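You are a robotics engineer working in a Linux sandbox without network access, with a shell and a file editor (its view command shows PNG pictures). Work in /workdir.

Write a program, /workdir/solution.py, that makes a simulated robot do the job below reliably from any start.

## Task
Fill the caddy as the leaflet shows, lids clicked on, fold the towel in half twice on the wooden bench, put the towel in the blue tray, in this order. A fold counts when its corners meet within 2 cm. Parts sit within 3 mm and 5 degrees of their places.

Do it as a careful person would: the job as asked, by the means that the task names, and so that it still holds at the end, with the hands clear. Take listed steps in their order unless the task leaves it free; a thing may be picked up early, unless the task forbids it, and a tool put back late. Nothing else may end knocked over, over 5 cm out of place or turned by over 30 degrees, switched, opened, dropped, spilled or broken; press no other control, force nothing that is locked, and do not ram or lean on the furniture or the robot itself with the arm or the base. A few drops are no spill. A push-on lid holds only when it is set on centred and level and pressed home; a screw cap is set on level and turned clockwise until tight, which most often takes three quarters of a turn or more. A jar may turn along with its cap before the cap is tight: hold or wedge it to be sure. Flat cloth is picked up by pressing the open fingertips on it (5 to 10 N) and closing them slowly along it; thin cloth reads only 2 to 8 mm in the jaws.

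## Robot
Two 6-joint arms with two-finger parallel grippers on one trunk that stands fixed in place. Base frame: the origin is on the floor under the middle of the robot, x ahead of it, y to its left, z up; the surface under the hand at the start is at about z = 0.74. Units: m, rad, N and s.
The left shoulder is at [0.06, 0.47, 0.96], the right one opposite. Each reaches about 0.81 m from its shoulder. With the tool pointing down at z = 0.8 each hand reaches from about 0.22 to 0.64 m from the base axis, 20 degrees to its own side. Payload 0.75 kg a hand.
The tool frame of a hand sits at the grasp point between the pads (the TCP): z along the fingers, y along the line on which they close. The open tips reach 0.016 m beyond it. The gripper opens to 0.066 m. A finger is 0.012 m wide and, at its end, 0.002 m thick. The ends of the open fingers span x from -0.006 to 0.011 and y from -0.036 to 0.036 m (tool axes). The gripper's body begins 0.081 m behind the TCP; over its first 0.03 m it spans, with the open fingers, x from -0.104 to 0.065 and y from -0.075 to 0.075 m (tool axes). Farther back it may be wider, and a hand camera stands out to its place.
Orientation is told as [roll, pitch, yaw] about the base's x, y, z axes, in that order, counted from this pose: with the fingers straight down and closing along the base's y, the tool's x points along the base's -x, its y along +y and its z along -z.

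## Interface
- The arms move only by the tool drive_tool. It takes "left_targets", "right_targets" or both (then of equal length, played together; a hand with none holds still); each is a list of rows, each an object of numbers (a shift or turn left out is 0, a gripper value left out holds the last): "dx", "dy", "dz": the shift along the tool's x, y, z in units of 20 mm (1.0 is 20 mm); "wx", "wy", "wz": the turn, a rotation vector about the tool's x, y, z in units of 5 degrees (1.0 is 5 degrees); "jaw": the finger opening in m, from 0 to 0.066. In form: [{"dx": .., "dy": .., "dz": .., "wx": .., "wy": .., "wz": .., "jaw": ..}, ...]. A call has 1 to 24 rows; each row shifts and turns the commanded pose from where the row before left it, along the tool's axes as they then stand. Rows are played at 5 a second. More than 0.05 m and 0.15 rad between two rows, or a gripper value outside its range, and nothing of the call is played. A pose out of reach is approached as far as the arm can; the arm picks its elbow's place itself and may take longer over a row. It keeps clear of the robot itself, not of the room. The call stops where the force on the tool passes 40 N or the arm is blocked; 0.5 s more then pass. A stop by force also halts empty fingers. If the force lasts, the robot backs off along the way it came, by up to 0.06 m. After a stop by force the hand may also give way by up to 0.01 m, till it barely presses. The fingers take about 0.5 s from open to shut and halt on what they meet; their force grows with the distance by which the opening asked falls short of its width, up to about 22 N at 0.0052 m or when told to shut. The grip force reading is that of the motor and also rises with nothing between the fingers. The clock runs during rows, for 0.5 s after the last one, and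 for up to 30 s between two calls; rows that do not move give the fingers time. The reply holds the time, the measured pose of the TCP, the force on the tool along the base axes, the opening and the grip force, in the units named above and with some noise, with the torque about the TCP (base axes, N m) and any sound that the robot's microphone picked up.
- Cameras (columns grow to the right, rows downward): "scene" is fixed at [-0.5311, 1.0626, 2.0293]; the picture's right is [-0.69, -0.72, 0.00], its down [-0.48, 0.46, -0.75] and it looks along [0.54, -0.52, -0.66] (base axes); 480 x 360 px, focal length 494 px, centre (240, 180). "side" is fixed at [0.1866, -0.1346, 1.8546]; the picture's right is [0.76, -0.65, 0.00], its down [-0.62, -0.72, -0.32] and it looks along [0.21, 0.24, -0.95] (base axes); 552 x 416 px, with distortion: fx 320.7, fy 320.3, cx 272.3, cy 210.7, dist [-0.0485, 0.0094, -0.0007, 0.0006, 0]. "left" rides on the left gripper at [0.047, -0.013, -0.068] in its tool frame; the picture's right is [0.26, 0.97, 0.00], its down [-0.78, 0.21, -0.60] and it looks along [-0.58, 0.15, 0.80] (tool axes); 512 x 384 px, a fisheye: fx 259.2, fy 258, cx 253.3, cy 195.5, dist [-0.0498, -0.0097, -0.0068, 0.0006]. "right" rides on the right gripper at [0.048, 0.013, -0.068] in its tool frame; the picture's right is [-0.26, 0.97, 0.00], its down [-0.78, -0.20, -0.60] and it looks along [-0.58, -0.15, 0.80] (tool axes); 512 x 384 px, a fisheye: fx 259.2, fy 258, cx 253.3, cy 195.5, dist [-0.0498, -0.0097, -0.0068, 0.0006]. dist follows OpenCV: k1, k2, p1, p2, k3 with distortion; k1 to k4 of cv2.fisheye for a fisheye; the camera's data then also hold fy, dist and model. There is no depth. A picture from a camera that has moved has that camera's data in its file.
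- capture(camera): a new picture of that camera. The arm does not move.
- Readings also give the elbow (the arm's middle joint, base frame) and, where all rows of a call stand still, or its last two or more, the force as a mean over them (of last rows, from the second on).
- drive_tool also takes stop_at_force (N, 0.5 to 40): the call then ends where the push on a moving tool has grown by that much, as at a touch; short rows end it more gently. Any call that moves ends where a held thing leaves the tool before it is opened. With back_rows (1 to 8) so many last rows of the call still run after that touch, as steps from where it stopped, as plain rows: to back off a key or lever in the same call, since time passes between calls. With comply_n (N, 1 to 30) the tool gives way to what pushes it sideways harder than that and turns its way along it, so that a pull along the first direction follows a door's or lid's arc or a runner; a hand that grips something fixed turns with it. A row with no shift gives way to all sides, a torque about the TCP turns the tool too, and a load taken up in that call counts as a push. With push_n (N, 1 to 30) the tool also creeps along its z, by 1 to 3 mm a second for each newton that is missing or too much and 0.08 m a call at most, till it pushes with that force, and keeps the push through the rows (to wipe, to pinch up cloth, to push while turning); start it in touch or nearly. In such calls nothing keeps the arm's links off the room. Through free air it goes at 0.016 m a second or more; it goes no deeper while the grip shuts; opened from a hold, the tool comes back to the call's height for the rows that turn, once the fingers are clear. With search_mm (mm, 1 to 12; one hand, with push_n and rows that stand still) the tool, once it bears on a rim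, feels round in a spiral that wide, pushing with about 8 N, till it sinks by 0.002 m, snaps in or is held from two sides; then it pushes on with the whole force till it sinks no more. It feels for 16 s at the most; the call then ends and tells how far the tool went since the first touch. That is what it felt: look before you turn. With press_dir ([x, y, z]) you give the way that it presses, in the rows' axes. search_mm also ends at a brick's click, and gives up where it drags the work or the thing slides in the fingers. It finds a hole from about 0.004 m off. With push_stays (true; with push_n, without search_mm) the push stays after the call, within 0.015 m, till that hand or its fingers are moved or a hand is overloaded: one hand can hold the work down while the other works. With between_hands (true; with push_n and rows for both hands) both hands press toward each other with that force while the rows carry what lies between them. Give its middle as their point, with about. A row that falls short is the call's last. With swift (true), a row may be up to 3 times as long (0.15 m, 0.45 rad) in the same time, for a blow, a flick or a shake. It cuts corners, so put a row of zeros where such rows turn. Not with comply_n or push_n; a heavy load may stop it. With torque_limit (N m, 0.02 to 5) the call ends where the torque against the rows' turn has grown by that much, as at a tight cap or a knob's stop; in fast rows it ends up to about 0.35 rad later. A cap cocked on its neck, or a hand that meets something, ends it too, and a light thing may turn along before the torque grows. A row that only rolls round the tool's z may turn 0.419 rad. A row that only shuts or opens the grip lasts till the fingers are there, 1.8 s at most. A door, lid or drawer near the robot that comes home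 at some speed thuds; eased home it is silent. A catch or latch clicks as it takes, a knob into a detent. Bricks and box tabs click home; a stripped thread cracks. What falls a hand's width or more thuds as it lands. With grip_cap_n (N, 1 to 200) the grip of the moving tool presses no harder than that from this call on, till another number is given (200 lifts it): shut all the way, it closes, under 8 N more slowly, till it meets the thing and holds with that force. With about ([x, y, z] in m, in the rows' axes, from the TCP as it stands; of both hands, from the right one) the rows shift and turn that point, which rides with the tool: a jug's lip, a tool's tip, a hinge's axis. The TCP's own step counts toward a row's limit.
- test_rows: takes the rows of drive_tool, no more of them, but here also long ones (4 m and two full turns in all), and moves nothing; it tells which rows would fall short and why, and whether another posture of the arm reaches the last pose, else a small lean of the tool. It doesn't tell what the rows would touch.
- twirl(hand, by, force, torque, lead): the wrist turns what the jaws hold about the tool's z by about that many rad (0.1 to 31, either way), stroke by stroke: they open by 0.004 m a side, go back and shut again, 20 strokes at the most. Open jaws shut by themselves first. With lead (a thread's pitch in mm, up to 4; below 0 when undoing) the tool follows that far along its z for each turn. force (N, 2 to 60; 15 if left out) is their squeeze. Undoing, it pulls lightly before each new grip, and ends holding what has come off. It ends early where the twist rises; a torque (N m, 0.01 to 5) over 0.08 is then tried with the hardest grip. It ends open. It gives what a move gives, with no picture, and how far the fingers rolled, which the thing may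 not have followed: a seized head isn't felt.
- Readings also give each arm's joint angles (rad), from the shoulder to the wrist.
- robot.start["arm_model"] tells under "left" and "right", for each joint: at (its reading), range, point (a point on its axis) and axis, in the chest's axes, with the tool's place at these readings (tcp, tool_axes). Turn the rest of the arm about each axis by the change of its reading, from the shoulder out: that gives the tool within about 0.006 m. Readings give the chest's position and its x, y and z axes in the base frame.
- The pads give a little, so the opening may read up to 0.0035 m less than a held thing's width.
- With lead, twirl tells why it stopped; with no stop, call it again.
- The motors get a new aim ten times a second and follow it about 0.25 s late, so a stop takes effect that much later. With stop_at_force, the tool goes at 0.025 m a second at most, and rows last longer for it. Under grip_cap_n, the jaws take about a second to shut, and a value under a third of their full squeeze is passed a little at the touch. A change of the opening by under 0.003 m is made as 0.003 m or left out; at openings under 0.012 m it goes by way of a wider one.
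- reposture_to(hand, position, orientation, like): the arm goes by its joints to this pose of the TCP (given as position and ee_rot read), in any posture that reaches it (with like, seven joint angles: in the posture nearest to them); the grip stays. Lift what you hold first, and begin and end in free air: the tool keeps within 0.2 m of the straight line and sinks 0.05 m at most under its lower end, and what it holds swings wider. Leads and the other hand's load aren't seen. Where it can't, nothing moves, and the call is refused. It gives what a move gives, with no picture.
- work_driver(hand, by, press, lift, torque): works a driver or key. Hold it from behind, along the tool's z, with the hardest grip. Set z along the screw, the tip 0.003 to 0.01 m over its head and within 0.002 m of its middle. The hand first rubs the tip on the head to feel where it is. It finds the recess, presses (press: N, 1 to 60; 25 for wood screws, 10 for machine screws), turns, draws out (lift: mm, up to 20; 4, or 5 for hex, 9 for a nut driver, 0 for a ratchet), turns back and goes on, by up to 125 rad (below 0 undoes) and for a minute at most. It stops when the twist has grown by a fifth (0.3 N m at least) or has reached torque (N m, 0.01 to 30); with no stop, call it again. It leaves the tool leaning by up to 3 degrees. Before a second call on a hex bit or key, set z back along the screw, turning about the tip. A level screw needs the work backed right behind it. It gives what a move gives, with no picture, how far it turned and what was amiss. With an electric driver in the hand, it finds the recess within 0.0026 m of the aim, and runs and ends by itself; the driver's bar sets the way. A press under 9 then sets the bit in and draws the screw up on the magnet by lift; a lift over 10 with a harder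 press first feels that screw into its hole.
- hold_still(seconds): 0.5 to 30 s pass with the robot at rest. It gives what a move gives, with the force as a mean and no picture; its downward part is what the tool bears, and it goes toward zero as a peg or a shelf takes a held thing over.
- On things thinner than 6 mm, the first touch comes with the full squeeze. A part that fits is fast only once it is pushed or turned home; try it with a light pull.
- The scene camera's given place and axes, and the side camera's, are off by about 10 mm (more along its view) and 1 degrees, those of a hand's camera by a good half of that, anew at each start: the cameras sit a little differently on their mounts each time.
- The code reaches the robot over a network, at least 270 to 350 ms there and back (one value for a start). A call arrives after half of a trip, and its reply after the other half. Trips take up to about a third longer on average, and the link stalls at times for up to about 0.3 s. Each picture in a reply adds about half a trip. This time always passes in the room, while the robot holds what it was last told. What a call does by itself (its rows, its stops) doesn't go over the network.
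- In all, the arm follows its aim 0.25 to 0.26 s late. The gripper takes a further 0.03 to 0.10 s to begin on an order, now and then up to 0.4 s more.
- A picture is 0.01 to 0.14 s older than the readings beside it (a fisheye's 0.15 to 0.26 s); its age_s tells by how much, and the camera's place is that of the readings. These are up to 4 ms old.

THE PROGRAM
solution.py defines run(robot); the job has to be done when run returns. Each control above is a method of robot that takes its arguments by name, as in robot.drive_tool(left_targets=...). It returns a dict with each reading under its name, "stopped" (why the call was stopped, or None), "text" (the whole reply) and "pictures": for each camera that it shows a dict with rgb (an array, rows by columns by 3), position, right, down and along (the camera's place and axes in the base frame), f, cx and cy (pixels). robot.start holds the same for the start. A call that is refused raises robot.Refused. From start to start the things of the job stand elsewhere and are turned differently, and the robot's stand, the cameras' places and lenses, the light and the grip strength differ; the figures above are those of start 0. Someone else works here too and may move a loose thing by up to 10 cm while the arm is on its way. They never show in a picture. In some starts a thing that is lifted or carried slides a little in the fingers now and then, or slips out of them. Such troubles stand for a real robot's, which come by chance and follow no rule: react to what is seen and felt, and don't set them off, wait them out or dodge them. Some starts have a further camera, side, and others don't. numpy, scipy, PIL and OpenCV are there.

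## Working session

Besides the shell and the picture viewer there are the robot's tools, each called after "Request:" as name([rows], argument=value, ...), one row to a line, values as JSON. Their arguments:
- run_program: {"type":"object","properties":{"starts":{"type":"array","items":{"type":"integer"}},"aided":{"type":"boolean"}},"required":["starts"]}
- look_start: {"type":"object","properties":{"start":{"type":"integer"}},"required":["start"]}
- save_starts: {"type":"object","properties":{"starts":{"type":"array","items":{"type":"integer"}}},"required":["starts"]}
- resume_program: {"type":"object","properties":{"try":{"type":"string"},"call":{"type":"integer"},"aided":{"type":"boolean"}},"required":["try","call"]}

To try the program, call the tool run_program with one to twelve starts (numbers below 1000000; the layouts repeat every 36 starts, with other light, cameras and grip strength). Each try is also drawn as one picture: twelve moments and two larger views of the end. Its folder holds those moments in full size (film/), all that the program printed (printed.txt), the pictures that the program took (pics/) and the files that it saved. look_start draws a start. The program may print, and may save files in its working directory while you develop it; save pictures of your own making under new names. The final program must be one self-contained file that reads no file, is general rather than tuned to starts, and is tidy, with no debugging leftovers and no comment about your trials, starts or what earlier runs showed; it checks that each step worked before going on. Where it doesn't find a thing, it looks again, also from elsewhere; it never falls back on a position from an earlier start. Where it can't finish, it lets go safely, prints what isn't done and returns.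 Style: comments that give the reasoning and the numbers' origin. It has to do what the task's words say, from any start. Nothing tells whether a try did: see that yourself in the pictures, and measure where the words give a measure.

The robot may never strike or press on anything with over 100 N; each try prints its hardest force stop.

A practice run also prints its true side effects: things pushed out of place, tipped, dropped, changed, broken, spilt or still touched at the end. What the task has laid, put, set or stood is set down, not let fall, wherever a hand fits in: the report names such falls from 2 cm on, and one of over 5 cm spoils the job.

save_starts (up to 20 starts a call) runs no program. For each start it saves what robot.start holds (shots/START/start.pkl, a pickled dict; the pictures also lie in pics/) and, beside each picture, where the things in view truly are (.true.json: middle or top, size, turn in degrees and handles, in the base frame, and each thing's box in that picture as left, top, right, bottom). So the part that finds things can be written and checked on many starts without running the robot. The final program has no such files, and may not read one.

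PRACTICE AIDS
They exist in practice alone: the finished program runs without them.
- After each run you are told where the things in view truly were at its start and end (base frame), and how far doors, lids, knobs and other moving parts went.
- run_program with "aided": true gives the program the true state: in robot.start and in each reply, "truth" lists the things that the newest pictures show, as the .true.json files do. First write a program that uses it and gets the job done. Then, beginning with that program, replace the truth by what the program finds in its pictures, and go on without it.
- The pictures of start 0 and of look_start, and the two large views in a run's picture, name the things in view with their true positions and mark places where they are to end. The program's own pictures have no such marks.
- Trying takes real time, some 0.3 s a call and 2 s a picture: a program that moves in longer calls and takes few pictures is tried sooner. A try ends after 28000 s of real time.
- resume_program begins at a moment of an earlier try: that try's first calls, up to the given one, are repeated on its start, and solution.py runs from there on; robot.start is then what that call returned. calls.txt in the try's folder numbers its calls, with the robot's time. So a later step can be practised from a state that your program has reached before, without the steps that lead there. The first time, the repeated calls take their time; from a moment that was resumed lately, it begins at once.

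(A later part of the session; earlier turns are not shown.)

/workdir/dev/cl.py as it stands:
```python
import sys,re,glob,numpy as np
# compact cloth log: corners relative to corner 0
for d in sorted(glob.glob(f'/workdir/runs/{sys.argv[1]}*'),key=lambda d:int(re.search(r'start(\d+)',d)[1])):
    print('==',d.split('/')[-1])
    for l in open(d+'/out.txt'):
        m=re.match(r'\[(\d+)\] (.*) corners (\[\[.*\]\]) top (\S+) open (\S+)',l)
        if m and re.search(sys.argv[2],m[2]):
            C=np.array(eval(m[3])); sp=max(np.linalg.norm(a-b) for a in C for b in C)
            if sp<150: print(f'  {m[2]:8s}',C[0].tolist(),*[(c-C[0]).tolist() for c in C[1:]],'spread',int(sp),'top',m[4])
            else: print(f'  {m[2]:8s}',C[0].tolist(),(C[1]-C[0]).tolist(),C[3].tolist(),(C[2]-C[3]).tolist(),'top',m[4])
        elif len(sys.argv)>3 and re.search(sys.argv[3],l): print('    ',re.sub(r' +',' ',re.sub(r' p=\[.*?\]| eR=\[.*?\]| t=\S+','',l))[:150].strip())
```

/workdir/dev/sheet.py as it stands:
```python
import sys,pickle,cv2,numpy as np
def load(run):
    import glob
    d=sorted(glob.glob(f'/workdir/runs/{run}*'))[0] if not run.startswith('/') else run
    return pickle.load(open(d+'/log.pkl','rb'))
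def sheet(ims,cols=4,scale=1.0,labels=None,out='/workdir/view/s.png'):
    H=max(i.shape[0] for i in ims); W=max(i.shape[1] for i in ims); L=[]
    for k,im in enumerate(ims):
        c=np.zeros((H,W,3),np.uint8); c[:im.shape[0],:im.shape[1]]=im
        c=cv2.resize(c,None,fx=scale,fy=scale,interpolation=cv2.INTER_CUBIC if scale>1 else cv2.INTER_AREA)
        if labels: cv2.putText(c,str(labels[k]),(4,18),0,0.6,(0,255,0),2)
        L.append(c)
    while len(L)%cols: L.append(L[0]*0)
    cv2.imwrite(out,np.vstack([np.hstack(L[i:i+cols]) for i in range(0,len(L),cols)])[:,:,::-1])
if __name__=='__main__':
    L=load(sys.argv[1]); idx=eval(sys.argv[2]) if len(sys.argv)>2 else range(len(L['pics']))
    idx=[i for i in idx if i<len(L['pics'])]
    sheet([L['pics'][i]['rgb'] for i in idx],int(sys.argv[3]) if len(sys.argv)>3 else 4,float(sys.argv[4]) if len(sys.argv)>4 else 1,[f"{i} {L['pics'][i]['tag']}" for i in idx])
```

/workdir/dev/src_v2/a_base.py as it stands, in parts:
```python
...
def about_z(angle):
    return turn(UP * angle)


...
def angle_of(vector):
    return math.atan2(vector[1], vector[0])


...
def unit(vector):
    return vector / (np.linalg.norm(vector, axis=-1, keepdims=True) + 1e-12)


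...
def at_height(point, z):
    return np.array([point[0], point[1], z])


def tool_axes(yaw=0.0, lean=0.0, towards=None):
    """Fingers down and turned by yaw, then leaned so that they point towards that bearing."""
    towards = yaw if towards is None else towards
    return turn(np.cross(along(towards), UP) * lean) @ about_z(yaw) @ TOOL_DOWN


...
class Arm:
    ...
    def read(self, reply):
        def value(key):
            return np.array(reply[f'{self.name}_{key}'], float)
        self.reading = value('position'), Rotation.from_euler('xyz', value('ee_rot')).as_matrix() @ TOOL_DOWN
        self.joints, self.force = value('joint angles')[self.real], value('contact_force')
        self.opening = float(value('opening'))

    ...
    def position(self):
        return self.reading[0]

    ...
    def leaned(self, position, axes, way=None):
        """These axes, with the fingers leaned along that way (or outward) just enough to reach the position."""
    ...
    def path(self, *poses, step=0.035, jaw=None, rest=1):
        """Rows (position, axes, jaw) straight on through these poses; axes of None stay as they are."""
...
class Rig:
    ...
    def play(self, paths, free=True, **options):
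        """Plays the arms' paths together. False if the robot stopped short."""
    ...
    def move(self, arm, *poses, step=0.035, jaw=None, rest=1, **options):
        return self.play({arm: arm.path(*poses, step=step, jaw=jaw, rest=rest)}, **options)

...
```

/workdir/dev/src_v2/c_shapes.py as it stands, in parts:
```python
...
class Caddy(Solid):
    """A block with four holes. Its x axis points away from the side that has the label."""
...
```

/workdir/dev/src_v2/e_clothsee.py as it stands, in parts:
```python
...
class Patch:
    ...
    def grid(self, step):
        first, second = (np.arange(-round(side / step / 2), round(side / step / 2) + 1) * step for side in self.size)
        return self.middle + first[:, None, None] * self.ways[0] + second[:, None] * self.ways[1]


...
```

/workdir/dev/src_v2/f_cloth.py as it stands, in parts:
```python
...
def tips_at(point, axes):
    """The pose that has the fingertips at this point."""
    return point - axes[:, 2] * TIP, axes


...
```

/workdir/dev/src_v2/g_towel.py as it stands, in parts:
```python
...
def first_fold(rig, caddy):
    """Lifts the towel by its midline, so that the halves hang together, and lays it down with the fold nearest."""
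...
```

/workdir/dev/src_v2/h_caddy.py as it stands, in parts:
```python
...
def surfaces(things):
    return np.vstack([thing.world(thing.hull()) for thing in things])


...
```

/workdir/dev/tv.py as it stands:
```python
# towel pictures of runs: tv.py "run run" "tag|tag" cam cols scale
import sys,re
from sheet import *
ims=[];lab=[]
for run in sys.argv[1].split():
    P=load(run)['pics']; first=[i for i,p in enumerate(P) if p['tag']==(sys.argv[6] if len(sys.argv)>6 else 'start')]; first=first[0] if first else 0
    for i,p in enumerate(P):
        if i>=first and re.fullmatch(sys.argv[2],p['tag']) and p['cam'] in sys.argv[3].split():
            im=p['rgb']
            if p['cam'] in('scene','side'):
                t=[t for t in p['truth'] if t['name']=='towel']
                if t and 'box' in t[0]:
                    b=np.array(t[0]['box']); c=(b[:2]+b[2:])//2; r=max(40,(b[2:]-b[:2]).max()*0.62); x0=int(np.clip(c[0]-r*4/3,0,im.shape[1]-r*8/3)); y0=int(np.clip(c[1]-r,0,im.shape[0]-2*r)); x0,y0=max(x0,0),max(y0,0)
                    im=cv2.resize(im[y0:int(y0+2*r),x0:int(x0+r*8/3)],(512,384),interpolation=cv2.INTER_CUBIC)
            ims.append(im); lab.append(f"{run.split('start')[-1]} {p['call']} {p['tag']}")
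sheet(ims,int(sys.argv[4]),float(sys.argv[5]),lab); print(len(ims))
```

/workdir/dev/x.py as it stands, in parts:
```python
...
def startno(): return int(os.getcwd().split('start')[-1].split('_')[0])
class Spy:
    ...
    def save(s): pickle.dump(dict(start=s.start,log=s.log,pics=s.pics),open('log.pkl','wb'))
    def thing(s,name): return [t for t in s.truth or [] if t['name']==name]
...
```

```bash
cd /workdir; python dev/cl.py 043 "fold|held|up|laid|tray" "VAR|jaw [0-9]|point|STOP|short|ends"; cd dev; python tv.py "043_start72 043_start73 043_start74 043_start75" "fold 2|in tray|laid" "right" 4 0.7
```

```text
== 043_start72
     VAR 0.04 {'left': 0.02, 'right': 0.022}
     [25] left hand out of reach, approached as far as the arm can: row 24 (row 24: the arm would meet the robot's body; short by 0.007 m and 0.035 rad)
     [25] right hand out of reach, approached as far as the arm can: row 24 (row 24: the arm would meet the robot's body; short by 0.003 m and 0.017 rad)
  laid     [427, -193, 741] [8, 6, 0] [428, 268, 741] [0, 6, 1] top 0.776
     [30] left hand out of reach, approached as far as the arm can: row 1 (row 1: the arm would meet the robot's body; short by 0.019 m and 0.035 rad)
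     [30] right hand out of reach, approached as far as the arm can: row 1 (row 1: the arm would meet the robot's body; short by 0.018 m and 0.035 rad)
  fold 1   [426, -191, 741] [8, 5, 0] [428, 270, 741] [0, 6, 1] top 0.756
     left ends [np.float64(0.22650000000000003), np.float64(0.24550000000000005)] None
     right ends [None, np.float64(0.22650000000000003)] 0.041499999999999995
     points [0.417 0.0395 0.742 ] [0.2975 0.0525 0.742 ] lean 0.0
     two jaw 0.0024 0.0021 True
  held     [433, -178, 742] [10, 12, 0] [415, 260, 741] [18, -11, 0] top 0.773
  laid     [285, 118, 741] [152, -36, 0] [308, 148, 741] [145, -39, 0] top 0.78
  fold 2   [285, 118, 741] [152, -35, 0] [308, 149, 741] [145, -39, 0] top 0.778
     four jaw 0.0021 trail 0.20000000000000007
  held     [283, 116, 741] [155, -38, 0] [307, 146, 741] [148, -42, 0] top 0.783
  in tray  [251, -188, 741] [247, -64, 8] [352, -168, 758] [170, -60, -12] top 0.791
== 043_start73
     VAR 0.044 {'left': 0.02, 'right': 0.022}
     [25] left hand out of reach, approached as far as the arm can: row 24 (row 24: the arm would meet the robot's body; short by 0.003 m and 0.017 rad)
     [25] right hand out of reach, approached as far as the arm can: row 24 (row 24: the arm would meet the robot's body; short by 0.007 m and 0.017 rad)
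  laid     [425, -196, 741] [8, 4, 0] [435, 265, 741] [1, 5, 1] top 0.776
     [30] right hand out of reach, approached as far as the arm can: row 1 (row 1: the arm would meet the robot's body; short by 0.021 m and 0.035 rad)
  fold 1   [424, -196, 741] [9, 5, 0] [434, 265, 741] [2, 5, 1] top 0.756
     left ends [np.float64(0.22850000000000004), np.float64(0.24050000000000005)] None
     right ends [None, np.float64(0.22450000000000003)] 0.0385
     points [0.4169 0.0351 0.742 ] [0.3007 0.0497 0.742 ] lean 0.0
     two jaw 0.0022 0.002 True
  held     [416, -182, 742] [13, 13, -1] [419, 255, 741] [6, -5, 1] top 0.775
  laid     [336, 81, 742] [91, 8, -1] [92, 34, 0] [24, 53, -1] spread 98 top 0.771
  fold 2   [337, 83, 743] [90, 6, -2] [92, 34, -2] [23, 54, -2] spread 98 top 0.776
     four jaw 0.0022 trail 0.21100000000000008
  held     [337, 82, 741] [91, 5, 0] [93, 33, 0] [23, 54, 0] spread 98 top 0.788
  in tray  [359, -213, 746] [100, -9, 0] [105, -12, 1] [24, 1, 20] spread 105 top 0.8
== 043_start74
     VAR 0.04 {'left': 0.02, 'right': 0.032}
     [25] left hand out of reach, approached as far as the arm can: row 24 (row 24: the arm would meet the robot's body; short by 0.005 m and 0.017 rad)
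     [25] right hand out of reach, approached as far as the arm can: row 24 (row 24: the arm would meet the robot's body; short by 0.006 m and 0.017 rad)
  laid     [428, -196, 741] [8, 5, 0] [429, 265, 741] [4, 5, 2] top 0.777
     [30] right hand out of reach, approached as far as the arm can: row 1 (row 1: the arm would meet the robot's body; short by 0.014 m and 0.035 rad)
  fold 1   [427, -196, 741] [9, 5, 0] [428, 265, 741] [4, 5, 2] top 0.757
     left ends [np.float64(0.22750000000000004), np.float64(0.23450000000000004)] None
     right ends [None, np.float64(0.22650000000000003)] 0.0395
     points [0.417 0.0395 0.742 ] [0.3095 0.0465 0.742 ] lean 0.0
     two jaw 0.002 0.002 True
  held     [408, -186, 741] [17, 18, 0] [420, 254, 741] [8, -4, 1] top 0.774
  laid     [264, 110, 741] [161, -25, 0] [320, 146, 741] [101, -34, 0] top 0.782
  fold 2   [264, 109, 741] [161, -24, 0] [320, 145, 741] [101, -34, 0] top 0.78
     four jaw 0.002 trail 0.18450000000000005
  held     [264, 107, 741] [161, -23, 0] [320, 143, 741] [101, -32, 0] top 0.794
  in tray  [290, -159, 741] [179, -75, 5] [371, -187, 741] [102, -25, 11] top 0.797
== 043_start75
     VAR 0.044 {'left': 0.02, 'right': 0.032}
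     [25] left hand out of reach, approached as far as the arm can: row 24 (row 24: the arm would meet the robot's body; short by 0.005 m and 0.017 rad)
     [25] right hand out of reach, approached as far as the arm can: row 24 (row 24: the arm would meet the robot's body; short by 0.009 m and 0.035 rad)
  laid     [416, -231, 741] [8, 5, 0] [430, 230, 741] [3, 5, 1] top 0.778
     [30] right hand out of reach, approached as far as the arm can: row 1 (row 1: the arm would meet the robot's body; short by 0.017 m and 0.035 rad)
  fold 1   [416, -231, 742] [8, 5, -1] [430, 230, 741] [2, 5, 1] top 0.756
     left ends [np.float64(0.23150000000000004), np.float64(0.23450000000000004)] None
     right ends [None, np.float64(0.23050000000000004)] 0.0385
     points [0.417 0.0055 0.742 ] [0.3106 0.0093 0.742 ] lean 1.9999999999999472
     [45] STOPPED stopped in row 11 (left hand): the held thing left the tool; the commanded pose is now the measured one
     two jaw 0.0022 0.0019 True
  held     [410, -219, 742] [15, 14, -1] [427, 220, 741] [5, -3, 1] top 0.777
  laid     [324, 99, 741] [117, -16, 0] [111, 9, 0] [15, 51, 0] spread 122 top 0.781
  fold 2   [324, 99, 741] [117, -15, 0] [112, 10, 0] [15, 53, 0] spread 122 top 0.781
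     four jaw 0.0022 trail 0.19200000000000006
  held     [323, 97, 741] [117, -11, 0] [112, 11, 0] [14, 53, 0] spread 121 top 0.781
  in tray  [324, -231, 775] [157, -53, -28] [361, -219, 785] [94, -54, -37] top 0.812
16
```

View /workdir/view/s.png

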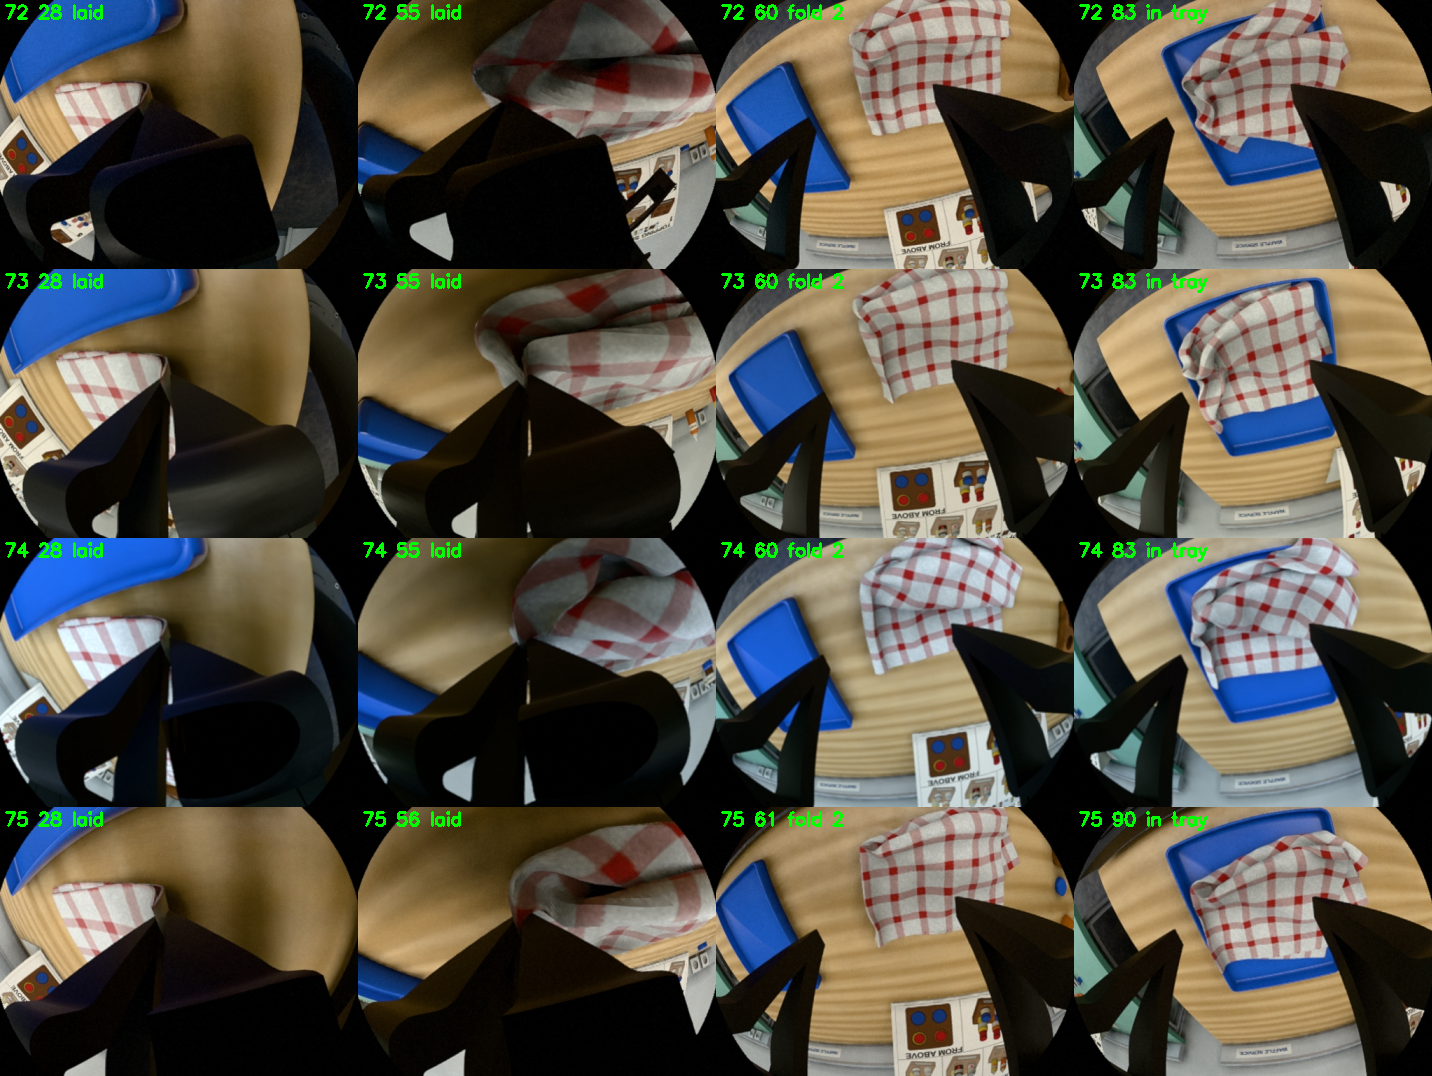

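```bash
cd /workdir; for r in 041_start62 041_start65 041_start68 041_start64 041_start61 041_start67; do echo $r; grep -E "touch|shut" runs/$r/out.txt | tail -2 | cut -c1-150; done; for r in 72 73 74 75; do echo $r; grep -E "touch|shut" runs/043_start$r/out.txt | sed -n 5,8p | cut -c1-150; done;  cd dev; python tv.py "043_start72 043_start73" "high2|low2|held" "left right" 6 0.55
```

```text
041_start62
[43] t=71.9 touch r p=[0.3795 0.0512 0.7602] e=[1.3 2.  5.4] eR=[ 0.  -0.6 -0. ] F=[-3.2 -6.2 11. ] jaw=0.0439
[45] t=78.3 shut r p=[0.3754 0.0491 0.7605] e=[-2.8 -0.1  0.3] eR=[-0.5  0.1  0.3] F=[4.  7.3 5.5] jaw=0.004
041_start65
[42] t=74.1 touch r p=[ 0.3626 -0.0006  0.7598] e=[1.1 0.5 3.8] eR=[ 0.2 -0.2  0. ] F=[-5.2 -7.9 13.2] jaw=0.0437
[44] t=79.3 shut r p=[ 0.3624 -0.0015  0.7599] e=[ 0.9 -0.4  0.1] eR=[ 0.2 -0.2  0.1] F=[ 5.7 10.   8.3] jaw=0.0037
041_start68
[42] t=71.3 touch r p=[0.3664 0.0337 0.7571] e=[0.7 1.2 1.1] eR=[ 0.3 -0.1  0.1] F=[ 3.4  4.8 10.7] jaw=0.0442
[44] t=78.7 shut r p=[0.3653 0.0321 0.7572] e=[-0.4 -0.4  0.1] eR=[-0.1  0.1  0.1] F=[-5.  -9.   4.9] jaw=0.0044
041_start64
[42] t=76.8 touch r p=[ 0.3694 -0.0065  0.7609] e=[-0.2  3.   4.9] eR=[ 0.4 -0.2  0.2] F=[ 1.9  2.3 15.7] jaw=0.0554
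[45] t=87.0 shut r p=[ 0.3688 -0.004   0.7605] e=[-0.8  5.5 -0.4] eR=[ 0.5 -0.3  0.5] F=[ -5.5 -11.2  23.1] jaw=0.0043
041_start61
[42] t=73.2 touch r p=[0.3681 0.0366 0.7599] e=[2.3 1.1 4.1] eR=[ 0.1 -0.7  0.1] F=[-4.2 -7.8  9.3] jaw=0.0561
[44] t=80.9 shut r p=[0.3645 0.0348 0.76  ] e=[-1.3 -0.7  0.1] eR=[-0.2  0.1  0.2] F=[6.7 9.7 3.7] jaw=0.0036
041_start67
[42] t=72.9 touch r p=[0.3675 0.0426 0.7597] e=[3.1 2.4 5. ] eR=[ 0.9 -0.6  0.1] F=[-1.2  0.4 10.1] jaw=0.056
[44] t=79.2 shut r p=[0.3655 0.0376 0.7599] e=[ 1.1 -2.6  0.2] eR=[-0.1  0.3  0.1] F=[ 0.4 -0.2  5. ] jaw=0.0032
72
[43] t=72.7 touch l p=[0.4173 0.0391 0.7585] e=[ 0.3 -0.4  2.5] eR=[-0.4  0.1 -0.3] F=[ 1.8 -0.1  9.3] jaw=0.0396
[43] t=72.7 touch r p=[0.2927 0.0567 0.7639] e=[1.7 4.2 9.3] eR=[ 0.8 -0.7  0.3] F=[ 0.4 -1.7 12.3] jaw=0.0402
[45] t=82.4 shut l p=[0.4124 0.0397 0.7585] e=[-4.6  0.2  0. ] eR=[ 0.1  0.6 -0.4] F=[ 0.7 -3.   5.4] jaw=0.0087
[45] t=82.4 shut r p=[0.29   0.0501 0.7643] e=[-1.  -2.4  0.4] eR=[-0.4  0.2 -0. ] F=[ 0.1 -0.1  2.7] jaw=0.0021
73
[43] t=77.7 touch l p=[0.4181 0.0347 0.7606] e=[ 1.2 -0.4  4.6] eR=[-0.4 -0.2 -0. ] F=[ 3.5 -4.3 12.8] jaw=0.0442
[43] t=77.7 touch r p=[0.2961 0.052  0.76  ] e=[1.9 2.2 5.4] eR=[ 0.3 -0.6 -0.1] F=[-2.3 -7.3 11.3] jaw=0.0442
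[45] t=83.2 shut l p=[0.4143 0.0365 0.7607] e=[-2.6  1.4  0.1] eR=[-0.1  0.2 -0.1] F=[ 2.3 -2.4  4.4] jaw=0.0022
[45] t=83.2 shut r p=[0.2954 0.0487 0.7605] e=[ 1.2 -1.1  0.5] eR=[-0.3 -0.   0.2] F=[1.6 4.6 5. ] jaw=0.0035
74
[43] t=75.6 touch l p=[0.4153 0.04   0.7571] e=[-1.7  0.5  1.1] eR=[-0.   0.3 -0. ] F=[ 0.5 -2.   8.9] jaw=0.04
[43] t=75.6 touch r p=[0.3049 0.0488 0.7584] e=[1.9 2.3 3.8] eR=[ 0.5 -0.2  0. ] F=[-4.3 -8.4  9.2] jaw=0.0401
[45] t=82.6 shut l p=[0.4142 0.0407 0.7572] e=[-2.8  1.2  0.1] eR=[-0.   0.5 -0.2] F=[ 4.  -5.5  4.9] jaw=0.002
[45] t=82.6 shut r p=[0.3068 0.0434 0.7581] e=[ 3.8 -3.1 -0.3] eR=[-0.3  0.2 -0. ] F=[1.8 5.6 1.8] jaw=0.002
75
[43] t=76.3 touch l p=[0.416  0.0062 0.7589] e=[-0.5  0.7  2.9] eR=[ 0.2 -0.1  0.1] F=[ 0.2  0.3 11.2] jaw=0.0435
[43] t=76.3 touch r p=[0.3067 0.0107 0.7598] e=[3.1 1.3 5.4] eR=[ 0.3 -0.5  0. ] F=[-3.9 -9.5 15.5] jaw=0.0442
[46] t=84.7 shut l p=[0.4171 0.0042 0.7589] e=[ 0.6 -1.3  0. ] eR=[ 0.1 -0.2  0.1] F=[-9.3 11.3 12.7] jaw=0.0022
[46] t=84.7 shut r p=[0.3073 0.0101 0.7598] e=[3.7 0.7 0. ] eR=[-0.  -0.  -0.4] F=[ -3.3 -10.1  11.2] jaw=0.0019
14
```

View /workdir/view/s.png

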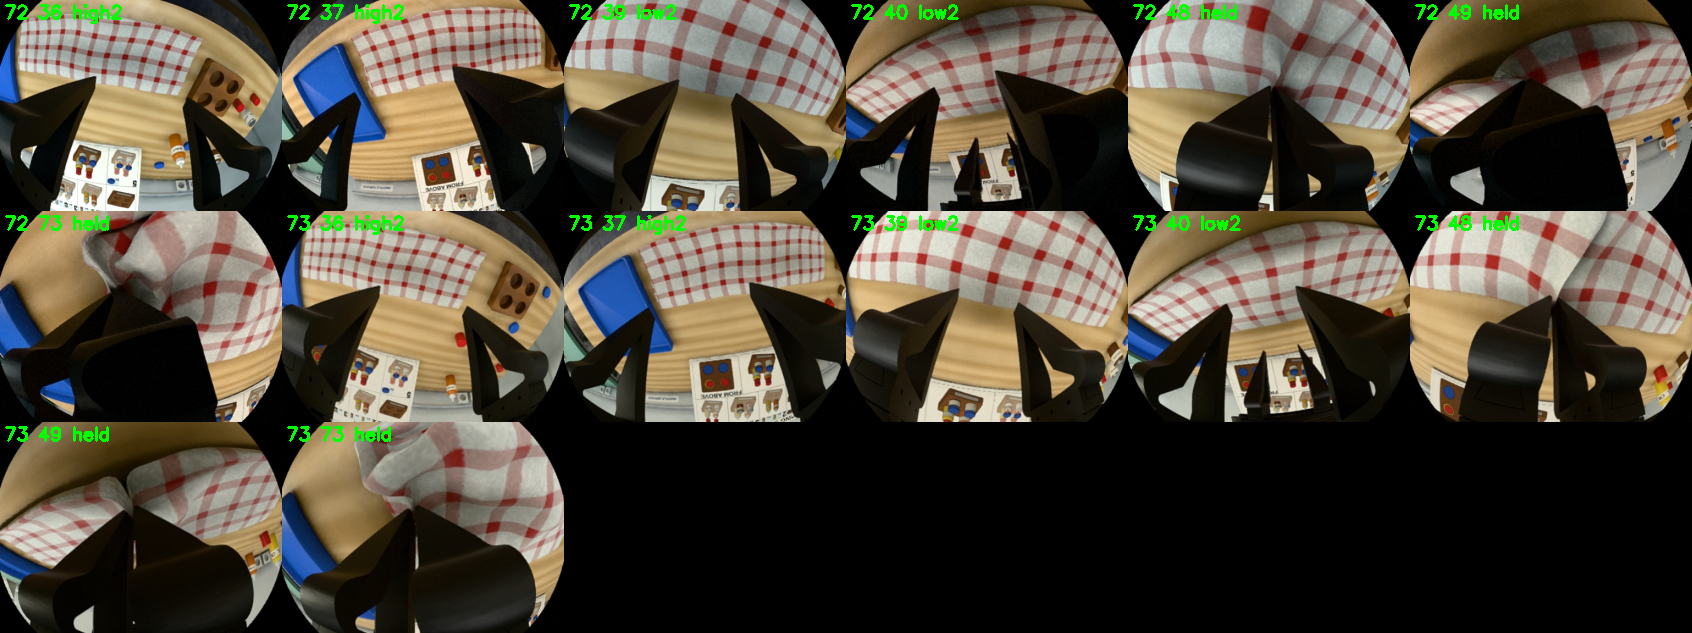

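```bash
cd /workdir; cat > dev/sol_stat.py <<'E'
exec(open('/workdir/dev/x.py').read())
def strip_place(towel, tray, caddy):
    right = tray.grid(0.01)[..., 1].max() + 0.02 + TOWEL[1] / 2
    left = surfaces([caddy])[:, 1].min() - 0.02 - TOWEL[1] / 2
    y = np.clip(0.02, right, left) if right < left else (left + right) / 2
    return np.array([0.302, y, BENCH_Z])
def truth(rig):
    rig.robot.tag=''; rig.robot.capture(camera='scene'); t=rig.robot.thing('towel')[0]; rig.robot.pics.pop(); return np.array(t['own_corners']),t['top_z']
def pinch1(rig,arm,point,axes,width,push,step,after):
    def above(h): return tips_at(at_height(point, BENCH_Z + h), axes)
    for height, st in ((0.02, 0.015), (0.016, 0.01)): rig.move(arm,above(height),step=st,jaw=width)
    rig.play({arm: arm.path(above(0), step=0.005, rest=0) + [(*above(0), width, push / 2)] * 2}, free=False)
    pose=(at_height(arm.goal[0], arm.position[2]), arm.goal[1])
    rig.play({arm: [(*pose, width, push)]}, free=False)
    e0=arm.position-pose[0]; f0=arm.force[2]; roll=np.degrees(arm.axes[2,1])
    jaws = [*np.arange(width - step, 0, -step), 0, 0, 0]
    for _ in range(3):
        if rig.play({arm: [(*pose,j,push) for j in jaws]}, free=False): break
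        jaws = [j for j in jaws if j < arm.opening] + [0]
    j0=arm.opening; e1=arm.position-pose[0]
    rig.play({arm: [(*pose, 0, push / 2)] + arm.path((pose[0] + UP * 0.02, None), step=0.007)})
    j1=arm.opening; C,top=truth(rig)
    rig.play({arm: arm.path(pose,step=0.006,rest=0)+[(*pose,0,3)]+[(*pose,j,6) for j in [*np.arange(0.01,min(width+0.012,OPEN),0.007),min(width+0.012,OPEN)]]+[(*pose,min(width+0.012,OPEN),3)]},free=False)
    rig.move(arm,above(0.03),step=0.01)
    return dict(j0=j0,j1=j1,C=C,top=top,e0=e0,e1=e1,f0=f0,roll=roll,z=pose[0][2])
def run(robot):
    sp=Spy(robot); rig=Rig(sp); n=startno(); rng=np.random.default_rng(n); L,R=rig.arms
    t=[t for t in robot.start['truth'] if 'caddy' in t['name']]
    caddy=Caddy(at_height(t[0]['centre'],.74),about_z((t[0]['yaw']+90)*DEG)) if t else Caddy([0.35,0.4,.74])
    out=[]
    try:
        strip,tray=first_fold(rig,caddy)
        for arm,other,insets in ((L,R,[0.015,0.03,0.045,0.06,0.08]),(R,L,[0.08,0.095,0.11,0.125,0.14])):
            rig.move(other,(other.goal[0]+UP*0.05,None),(np.array([0.33,0.25*other.side,0.96]),TOOL_DOWN))
            for inset in rng.permutation(insets):
                C0,top0=truth(rig)
                across=unit((C0[2]+C0[3]-C0[0]-C0[1])*[1,1,0]); ahead=np.cross(across,UP)
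                W=rng.choice([0.036,0.044,0.052,0.062]); push=rng.choice([7,11,17]); dy=rng.choice([0,0,0.0144]); step=0.0035
                point=C0.mean(0)+ahead*(0.008-inset)+across*dy
                axes=arm.leaned(at_height(point,BENCH_Z+TIP),tool_axes(angle_of(ahead)),ahead)
                rig.move(arm,tips_at(at_height(point,0.80),axes),jaw=W)
                r=pinch1(rig,arm,point,axes,W,push,step,0)
                d=(r['C']-C0)@across*1000*[1,1,-1,-1]
                r.update(arm=arm.name,inset=inset,W=W,push=push,dy=dy,C0=C0,top0=top0,d=d,n=n,lean=np.degrees(np.arccos(-axes[2,2]))); out.append(r)
                print(f"ST {arm.name[0]} in {inset*1000:.0f} W {W*1000:.0f} P {push} dy {dy*1000:.0f} jaw {r['j0']*1000:.1f} {r['j1']*1000:.1f} top {(r['top']-.761)*1000:.0f} bot {d[0]:.0f} {d[3]:.0f} upper {d[1]:.0f} {d[2]:.0f} roll {r['roll']:.1f} top0 {top0}")
    finally: sp.save(); pickle.dump(out,open('st.pkl','wb'))
E
cp dev/sol_stat.py solution.py
```

```text
(no output)
```

Request:
run_program(starts=[76,77,78,79,80,81,82,83], aided=true)

```text
start 76: the program ran to its end; ended at 308 s after 145 calls; force stops 0; side effects: none; picture: runs/044_start76/film.png
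truly, at the start (base frame, m): topping caddy middle [0.308, 0.408, 0.755], turned -85.0 degrees; syrup bottle middle [0.539, 0.469, 0.799], turned 88.0 degrees; oil bottle middle [0.344, 0.546, 0.799], turned 67.0 degrees; sugar shaker middle [0.419, 0.569, 0.772], turned -48.0 degrees; cocoa shaker middle [0.753, 0.49, 0.772], turned -7.0 degrees; bottle lid middle [0.438, 0.406, 0.757], turned -171.0 degrees; bottle lid middle [0.62, 0.515, 0.757], turned -66.0 degrees; shaker lid middle [0.527, 0.317, 0.747], turned -124.0 degrees; shaker lid middle [0.595, 0.349, 0.747], turned 77.0 degrees; towel middle [0.41, 0.055, 0.741], its own corners [[0.234, -0.171, 0.741], [0.551, -0.188, 0.741], [0.579, 0.272, 0.741], [0.262, 0.29, 0.743]], 100% lying open; wooden bench top [0.56, 0.05, 0.74], turned -90.0 degrees; blue tray top [0.415, -0.315, 0.745], turned -90.0 degrees; blue tray middle [0.415, -0.315, 0.755], turned -90.0 degrees
truly, at the end (base frame, m): topping caddy middle [0.308, 0.408, 0.755], turned -85.0 degrees; syrup bottle middle [0.539, 0.469, 0.799], turned 88.0 degrees; oil bottle middle [0.344, 0.546, 0.799], turned 67.0 degrees; sugar shaker middle [0.419, 0.569, 0.772], turned -48.0 degrees; cocoa shaker middle [0.753, 0.49, 0.772], turned -7.0 degrees; bottle lid middle [0.438, 0.406, 0.757], turned -171.0 degrees; bottle lid middle [0.62, 0.515, 0.757], turned -66.0 degrees; shaker lid middle [0.527, 0.317, 0.747], turned -124.0 degrees; shaker lid middle [0.595, 0.349, 0.747], turned 77.0 degrees; towel middle [0.368, 0.031, 0.744], its own corners [[0.436, -0.184, 0.742], [0.45, -0.152, 0.742], [0.478, 0.206, 0.741], [0.433, 0.244, 0.741]], 49% lying open; wooden bench top [0.56, 0.05, 0.74], turned -90.0 degrees; blue tray top [0.415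, -0.315, 0.745], turned -90.0 degrees; blue tray middle [0.415, -0.315, 0.755], turned -90.0 degrees

start 77: the program ran to its end; ended at 323 s after 144 calls; force stops 0; side effects: none; picture: runs/044_start77/film.png
truly, at the start (base frame, m): topping caddy middle [0.326, 0.36, 0.755], turned -92.0 degrees; syrup bottle middle [0.797, 0.372, 0.799], turned -175.0 degrees; oil bottle middle [0.639, 0.44, 0.799], turned 38.0 degrees; sugar shaker middle [0.67, 0.339, 0.772], turned 57.0 degrees; cocoa shaker middle [0.341, 0.502, 0.772], turned 148.0 degrees; bottle lid middle [0.447, 0.574, 0.757], turned -73.0 degrees; bottle lid middle [0.655, 0.53, 0.757], turned 168.0 degrees; shaker lid middle [0.504, 0.312, 0.747], turned 3.0 degrees; shaker lid middle [0.553, 0.389, 0.747], turned 26.0 degrees; towel middle [0.402, 0.053, 0.741], its own corners [[0.232, -0.177, 0.741], [0.55, -0.186, 0.741], [0.565, 0.275, 0.741], [0.248, 0.284, 0.743]], 100% lying open; wooden bench top [0.56, 0.05, 0.74], turned -90.0 degrees; blue tray top [0.415, -0.315, 0.745], turned -90.0 degrees; blue tray middle [0.415, -0.315, 0.755], turned -90.0 degrees
truly, at the end (base frame, m): topping caddy middle [0.326, 0.36, 0.755], turned -92.0 degrees; syrup bottle middle [0.797, 0.372, 0.799], turned -175.0 degrees; oil bottle middle [0.639, 0.44, 0.799], turned 38.0 degrees; sugar shaker middle [0.67, 0.339, 0.772], turned 57.0 degrees; cocoa shaker middle [0.341, 0.502, 0.772], turned 148.0 degrees; bottle lid middle [0.447, 0.574, 0.757], turned -73.0 degrees; bottle lid middle [0.655, 0.53, 0.757], turned 168.0 degrees; shaker lid middle [0.504, 0.312, 0.747], turned 3.0 degrees; shaker lid middle [0.553, 0.389, 0.747], turned 26.0 degrees; towel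 middle [0.37, 0.053, 0.745], its own corners [[0.446, -0.15, 0.742], [0.462, -0.126, 0.741], [0.462, 0.237, 0.743], [0.451, 0.238, 0.741]], 45% lying open; wooden bench top [0.56, 0.05, 0.74], turned -90.0 degrees; blue tray top [0.415, -0.315, 0.745], turned -90.0 degrees; blue tray middle [0.415, -0.315, 0.755], turned -90.0 degrees; topping set leaflet middle [0.786, 0.06, 0.873], turned -95.0 degrees

start 78: the program ran to its end; ended at 307 s after 146 calls; force stops 0; side effects: none; picture: runs/044_start78/film.png
truly, at the start (base frame, m): topping caddy middle [0.336, 0.37, 0.755], turned -92.0 degrees; syrup bottle middle [0.439, 0.573, 0.799], turned 39.0 degrees; oil bottle middle [0.773, 0.399, 0.799], turned -78.0 degrees; sugar shaker middle [0.636, 0.378, 0.772], turned 166.0 degrees; cocoa shaker middle [0.462, 0.465, 0.772], turned -72.0 degrees; bottle lid middle [0.441, 0.341, 0.757], turned 148.0 degrees; bottle lid middle [0.468, 0.403, 0.757], turned -90.0 degrees; shaker lid middle [0.526, 0.35, 0.747], turned -95.0 degrees; shaker lid middle [0.64, 0.475, 0.747], turned -62.0 degrees; towel middle [0.452, 0.054, 0.741], its own corners [[0.286, -0.179, 0.741], [0.604, -0.183, 0.741], [0.611, 0.279, 0.741], [0.294, 0.282, 0.743]], 100% lying open; wooden bench top [0.56, 0.05, 0.74], turned -90.0 degrees; blue tray top [0.415, -0.315, 0.745], turned -90.0 degrees; blue tray middle [0.415, -0.315, 0.755], turned -90.0 degrees
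truly, at the end (base frame, m): topping caddy middle [0.336, 0.37, 0.755], turned -92.0 degrees; syrup bottle middle [0.439, 0.573, 0.799], turned 39.0 degrees; oil bottle middle [0.773, 0.399, 0.799], turned -78.0 degrees; sugar shaker middle [0.636, 0.378, 0.772], turned 166.0 degrees; cocoa shaker middle [0.462, 0.465, 0.772], turned -72.0 degrees; bottle lid middle [0.441, 0.341, 0.757], turned 148.0 degrees; bottle lid middle [0.468, 0.403, 0.757], turned -90.0 degrees; shaker lid middle [0.526, 0.35, 0.747], turned -95.0 degrees; shaker lid middle [0.64, 0.475, 0.747], turned -62.0 degrees; towel middle [0.364, 0.047, 0.745], its own corners [[0.38, -0.182, 0.742], [0.429, -0.138, 0.741], [0.502, 0.196, 0.741], [0.446, 0.247, 0.741]], 49% lying open; wooden bench top [0.56, 0.05, 0.74], turned -90.0 degrees; blue tray top [0.415, -0.315, 0.745], turned -90.0 degrees; blue tray middle [0.415, -0.315, 0.755], turned -90.0 degrees; topping set leaflet middle [0.798, -0.003, 0.873], turned -91.0 degrees

start 79: the program ran to its end; ended at 292 s after 147 calls; force stops 0; side effects: none; picture: runs/044_start79/film.png
truly, at the start (base frame, m): topping caddy middle [0.368, 0.35, 0.755], turned -89.0 degrees; syrup bottle middle [0.695, 0.238, 0.799], turned 51.0 degrees; oil bottle middle [0.442, 0.468, 0.799], turned 106.0 degrees; sugar shaker middle [0.619, 0.446, 0.772], turned 172.0 degrees; cocoa shaker middle [0.533, 0.55, 0.772], turned -130.0 degrees; bottle lid middle [0.517, 0.301, 0.757], turned 62.0 degrees; bottle lid middle [0.556, 0.364, 0.757], turned 12.0 degrees; shaker lid middle [0.601, 0.284, 0.747], turned -30.0 degrees; shaker lid middle [0.609, 0.561, 0.747], turned 74.0 degrees; towel middle [0.532, -0.008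, 0.741], its own corners [[0.365, -0.24, 0.741], [0.683, -0.245, 0.741], [0.692, 0.216, 0.741], [0.375, 0.221, 0.743]], 100% lying open; wooden bench top [0.61, 0.0, 0.74], turned -90.0 degrees; blue tray top [0.465, -0.365, 0.745], turned -90.0 degrees; blue tray middle [0.465, -0.365, 0.755], turned -90.0 degrees
truly, at the end (base frame, m): topping caddy middle [0.368, 0.35, 0.755], turned -89.0 degrees; syrup bottle middle [0.695, 0.238, 0.799], turned 51.0 degrees; oil bottle middle [0.442, 0.468, 0.799], turned 106.0 degrees; sugar shaker middle [0.619, 0.446, 0.772], turned 172.0 degrees; cocoa shaker middle [0.533, 0.55, 0.772], turned -130.0 degrees; bottle lid middle [0.517, 0.301, 0.757], turned 62.0 degrees; bottle lid middle [0.556, 0.364, 0.757], turned 12.0 degrees; shaker lid middle [0.601, 0.284, 0.747], turned -30.0 degrees; shaker lid middle [0.609, 0.561, 0.747], turned 74.0 degrees; towel middle [0.353, 0.068, 0.746], its own corners [[0.416, -0.128, 0.742], [0.424, -0.118, 0.742], [0.452, 0.235, 0.741], [0.417, 0.258, 0.741]], 44% lying open; wooden bench top [0.61, 0.0, 0.74], turned -90.0 degrees; blue tray top [0.465, -0.365, 0.745], turned -90.0 degrees

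start 80: the program ran to its end; ended at 334 s after 144 calls; force stops 0; side effects: none; picture: runs/044_start80/film.png
truly, at the start (base frame, m): topping caddy middle [0.323, 0.341, 0.755], turned -92.0 degrees; syrup bottle middle [0.457, 0.288, 0.799], turned -13.0 degrees; oil bottle middle [0.354, 0.464, 0.799], turned 172.0 degrees; sugar shaker middle [0.677, 0.442, 0.772], turned -91.0 degrees; cocoa shaker middle [0.67, 0.264, 0.772], turned -142.0 degrees; bottle lid middle [0.579, 0.366, 0.757], turned 149.0 degrees; bottle lid middle [0.54, 0.429, 0.757], turned -177.0 degrees; shaker lid middle [0.598, 0.259, 0.747], turned -77.0 degrees; shaker lid middle [0.526, 0.294, 0.747], turned -19.0 degrees; towel middle [0.442, -0.055, 0.741], its own corners [[0.281, -0.292, 0.741], [0.599, -0.288, 0.741], [0.596, 0.173, 0.741], [0.279, 0.17, 0.743]], 100% lying open; wooden bench top [0.56, -0.05, 0.74], turned -90.0 degrees; blue tray top [0.415, -0.415, 0.745], turned -90.0 degrees
truly, at the end (base frame, m): topping caddy middle [0.323, 0.341, 0.755], turned -92.0 degrees; syrup bottle middle [0.457, 0.288, 0.799], turned -13.0 degrees; oil bottle middle [0.354, 0.464, 0.799], turned 172.0 degrees; sugar shaker middle [0.677, 0.442, 0.772], turned -91.0 degrees; cocoa shaker middle [0.67, 0.264, 0.772], turned -142.0 degrees; bottle lid middle [0.579, 0.366, 0.757], turned 149.0 degrees; bottle lid middle [0.54, 0.429, 0.757], turned -177.0 degrees; shaker lid middle [0.598, 0.259, 0.747], turned -77.0 degrees; shaker lid middle [0.526, 0.294, 0.747], turned -19.0 degrees; towel middle [0.383, -0.023, 0.744], its own corners [[0.438, -0.244, 0.742], [0.471, -0.197, 0.741], [0.496, 0.144, 0.741], [0.466, 0.17, 0.741]], 48% lying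 open; wooden bench top [0.56, -0.05, 0.74], turned -90.0 degrees; blue tray top [0.415, -0.415, 0.745], turned -90.0 degrees; topping set leaflet middle [0.755, -0.025, 0.873], turned -90.0 degrees; blue tray middle [0.415, -0.415, 0.755], turned -90.0 degrees

start 81: the program ran to its end; ended at 290 s after 144 calls; force stops 0; side effects: none; picture: runs/044_start81/film.png
truly, at the start (base frame, m): topping caddy middle [0.35, 0.377, 0.755], turned -94.0 degrees; syrup bottle middle [0.648, 0.343, 0.799], turned -70.0 degrees; oil bottle middle [0.756, 0.324, 0.799], turned 28.0 degrees; sugar shaker middle [0.663, 0.493, 0.772], turned 134.0 degrees; cocoa shaker middle [0.56, 0.347, 0.772], turned -120.0 degrees; bottle lid middle [0.509, 0.447, 0.757], turned -65.0 degrees; bottle lid middle [0.38, 0.505, 0.757], turned 34.0 degrees; shaker lid middle [0.573, 0.502, 0.747], turned 99.0 degrees; shaker lid middle [0.669, 0.417, 0.747], turned 65.0 degrees; towel middle [0.412, 0.053, 0.741], its own corners [[0.262, -0.191, 0.741], [0.579, -0.173, 0.741], [0.556, 0.288, 0.741], [0.239, 0.27, 0.743]], 100% lying open; wooden bench top [0.56, 0.05, 0.74], turned -90.0 degrees; blue tray top [0.415, -0.315, 0.745], turned -90.0 degrees; blue tray middle [0.415, -0.315, 0.755], turned -90.0 degrees; topping set leaflet middle [0.74, 0.026, 0.873], turned -95.0 degrees
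truly, at the end (base frame, m): topping caddy middle [0.35, 0.377, 0.755], turned -94.0 degrees; syrup bottle middle [0.648, 0.343, 0.799], turned -70.0 degrees; oil bottle middle [0.756, 0.324, 0.799], turned 28.0 degrees; sugar shaker middle [0.663, 0.493, 0.772], turned 134.0 degrees; cocoa shaker middle [0.56, 0.347, 0.772], turned -120.0 degrees; bottle lid middle [0.509, 0.447, 0.757], turned -65.0 degrees; bottle lid middle [0.38, 0.505, 0.757], turned 34.0 degrees; shaker lid middle [0.573, 0.502, 0.747], turned 99.0 degrees; shaker lid middle [0.669, 0.417, 0.747], turned 65.0 degrees; towel middle [0.374, 0.066, 0.745], its own corners [[0.442, -0.144, 0.742], [0.471, -0.1, 0.741], [0.433, 0.262, 0.743], [0.425, 0.254, 0.741]], 44% lying open; wooden bench top [0.56, 0.05, 0.74], turned -90.0 degrees; blue tray top [0.415, -0.315, 0.745], turned -90.0 degrees; blue tray middle [0.415, -0.315, 0.755], turned -90.0 degrees; topping set leaflet middle [0.74, 0.026, 0.873], turned -95.0 degrees

start 82: the program ran to its end; ended at 295 s after 145 calls; force stops 0; side effects: none; picture: runs/044_start82/film.png
truly, at the start (base frame, m): topping caddy middle [0.344, 0.381, 0.755], turned -89.0 degrees; syrup bottle middle [0.623, 0.553, 0.799], turned -117.0 degrees; oil bottle middle [0.527, 0.478, 0.799], turned -162.0 degrees; sugar shaker middle [0.756, 0.357, 0.772], turned -90.0 degrees; cocoa shaker middle [0.289, 0.494, 0.772], turned 179.0 degrees; bottle lid middle [0.462, 0.433, 0.757], turned 74.0 degrees; bottle lid middle [0.424, 0.561, 0.757], turned -68.0 degrees; shaker lid middle [0.623, 0.373, 0.747], turned -172.0 degrees; shaker lid middle [0.522, 0.362, 0.747], turned -49.0 degrees; towel middle [0.437, 0.049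, 0.741], its own corners [[0.265, -0.18, 0.741], [0.582, -0.192, 0.741], [0.602, 0.269, 0.741], [0.286, 0.282, 0.743]], 100% lying open; wooden bench top [0.56, 0.05, 0.74], turned -90.0 degrees; blue tray top [0.415, -0.315, 0.745], turned -90.0 degrees; blue tray middle [0.415, -0.315, 0.755], turned -90.0 degrees; topping set leaflet middle [0.752, 0.073, 0.873], turned -93.0 degrees
truly, at the end (base frame, m): topping caddy middle [0.344, 0.381, 0.755], turned -89.0 degrees; syrup bottle middle [0.623, 0.553, 0.799], turned -117.0 degrees; oil bottle middle [0.527, 0.478, 0.799], turned -162.0 degrees; sugar shaker middle [0.756, 0.357, 0.772], turned -90.0 degrees; cocoa shaker middle [0.289, 0.494, 0.772], turned 179.0 degrees; bottle lid middle [0.462, 0.433, 0.757], turned 74.0 degrees; bottle lid middle [0.424, 0.561, 0.757], turned -68.0 degrees; shaker lid middle [0.623, 0.373, 0.747], turned -172.0 degrees; shaker lid middle [0.522, 0.362, 0.747], turned -49.0 degrees; towel middle [0.361, 0.021, 0.745], its own corners [[0.391, -0.206, 0.742], [0.412, -0.179, 0.741], [0.42, 0.228, 0.743], [0.424, 0.224, 0.741]], 46% lying open; wooden bench top [0.56, 0.05, 0.74], turned -90.0 degrees; blue tray top [0.415, -0.315, 0.745], turned -90.0 degrees; blue tray middle [0.415, -0.315, 0.755], turned -90.0 degrees

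start 83: the program ran to its end; ended at 348 s after 147 calls; force stops 0; side effects: none; picture: runs/044_start83/film.png
truly, at the start (base frame, m): topping caddy middle [0.333, 0.395, 0.755], turned -107.0 degrees; syrup bottle middle [0.571, 0.603, 0.799], turned 38.0 degrees; oil bottle middle [0.457, 0.571, 0.799], turned 133.0 degrees; sugar shaker middle [0.753, 0.38, 0.772], turned -169.0 degrees; cocoa shaker middle [0.62, 0.339, 0.772], turned 77.0 degrees; bottle lid middle [0.458, 0.346, 0.757], turned 145.0 degrees; bottle lid middle [0.357, 0.581, 0.757], turned 43.0 degrees; shaker lid middle [0.52, 0.402, 0.747], turned -9.0 degrees; shaker lid middle [0.547, 0.507, 0.747], turned -1.0 degrees; towel middle [0.422, 0.062, 0.741], its own corners [[0.271, -0.181, 0.741], [0.587, -0.165, 0.741], [0.567, 0.296, 0.741], [0.251, 0.281, 0.743]], 100% lying open; wooden bench top [0.56, 0.05, 0.74], turned -90.0 degrees; blue tray top [0.415, -0.315, 0.745], turned -90.0 degrees; blue tray middle [0.415, -0.315, 0.755], turned -90.0 degrees
truly, at the end (base frame, m): topping caddy middle [0.333, 0.395, 0.755], turned -107.0 degrees; syrup bottle middle [0.571, 0.603, 0.799], turned 38.0 degrees; oil bottle middle [0.457, 0.571, 0.799], turned 133.0 degrees; sugar shaker middle [0.753, 0.38, 0.772], turned -169.0 degrees; cocoa shaker middle [0.62, 0.339, 0.772], turned 77.0 degrees; bottle lid middle [0.458, 0.346, 0.757], turned 145.0 degrees; bottle lid middle [0.357, 0.581, 0.757], turned 43.0 degrees; shaker lid middle [0.52, 0.402, 0.747], turned -9.0 degrees; shaker lid middle [0.547, 0.507, 0.747], turned -1.0 degrees; towel middle [0.356, 0.028, 0.746], its own corners [[0.396, -0.179, 0.741], [0.403, -0.159, 0.743], [0.47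, 0.171, 0.741], [0.448, 0.195, 0.741]], 42% lying open; wooden bench top [0.56, 0.05, 0.74], turned -90.0 degrees; blue tray top [0.415, -0.315, 0.745], turned -90.0 degrees; blue tray middle [0.415, -0.315, 0.755], turned -90.0 degrees; topping set leaflet middle [0.778, 0.113, 0.873], turned -87.0 degrees
```

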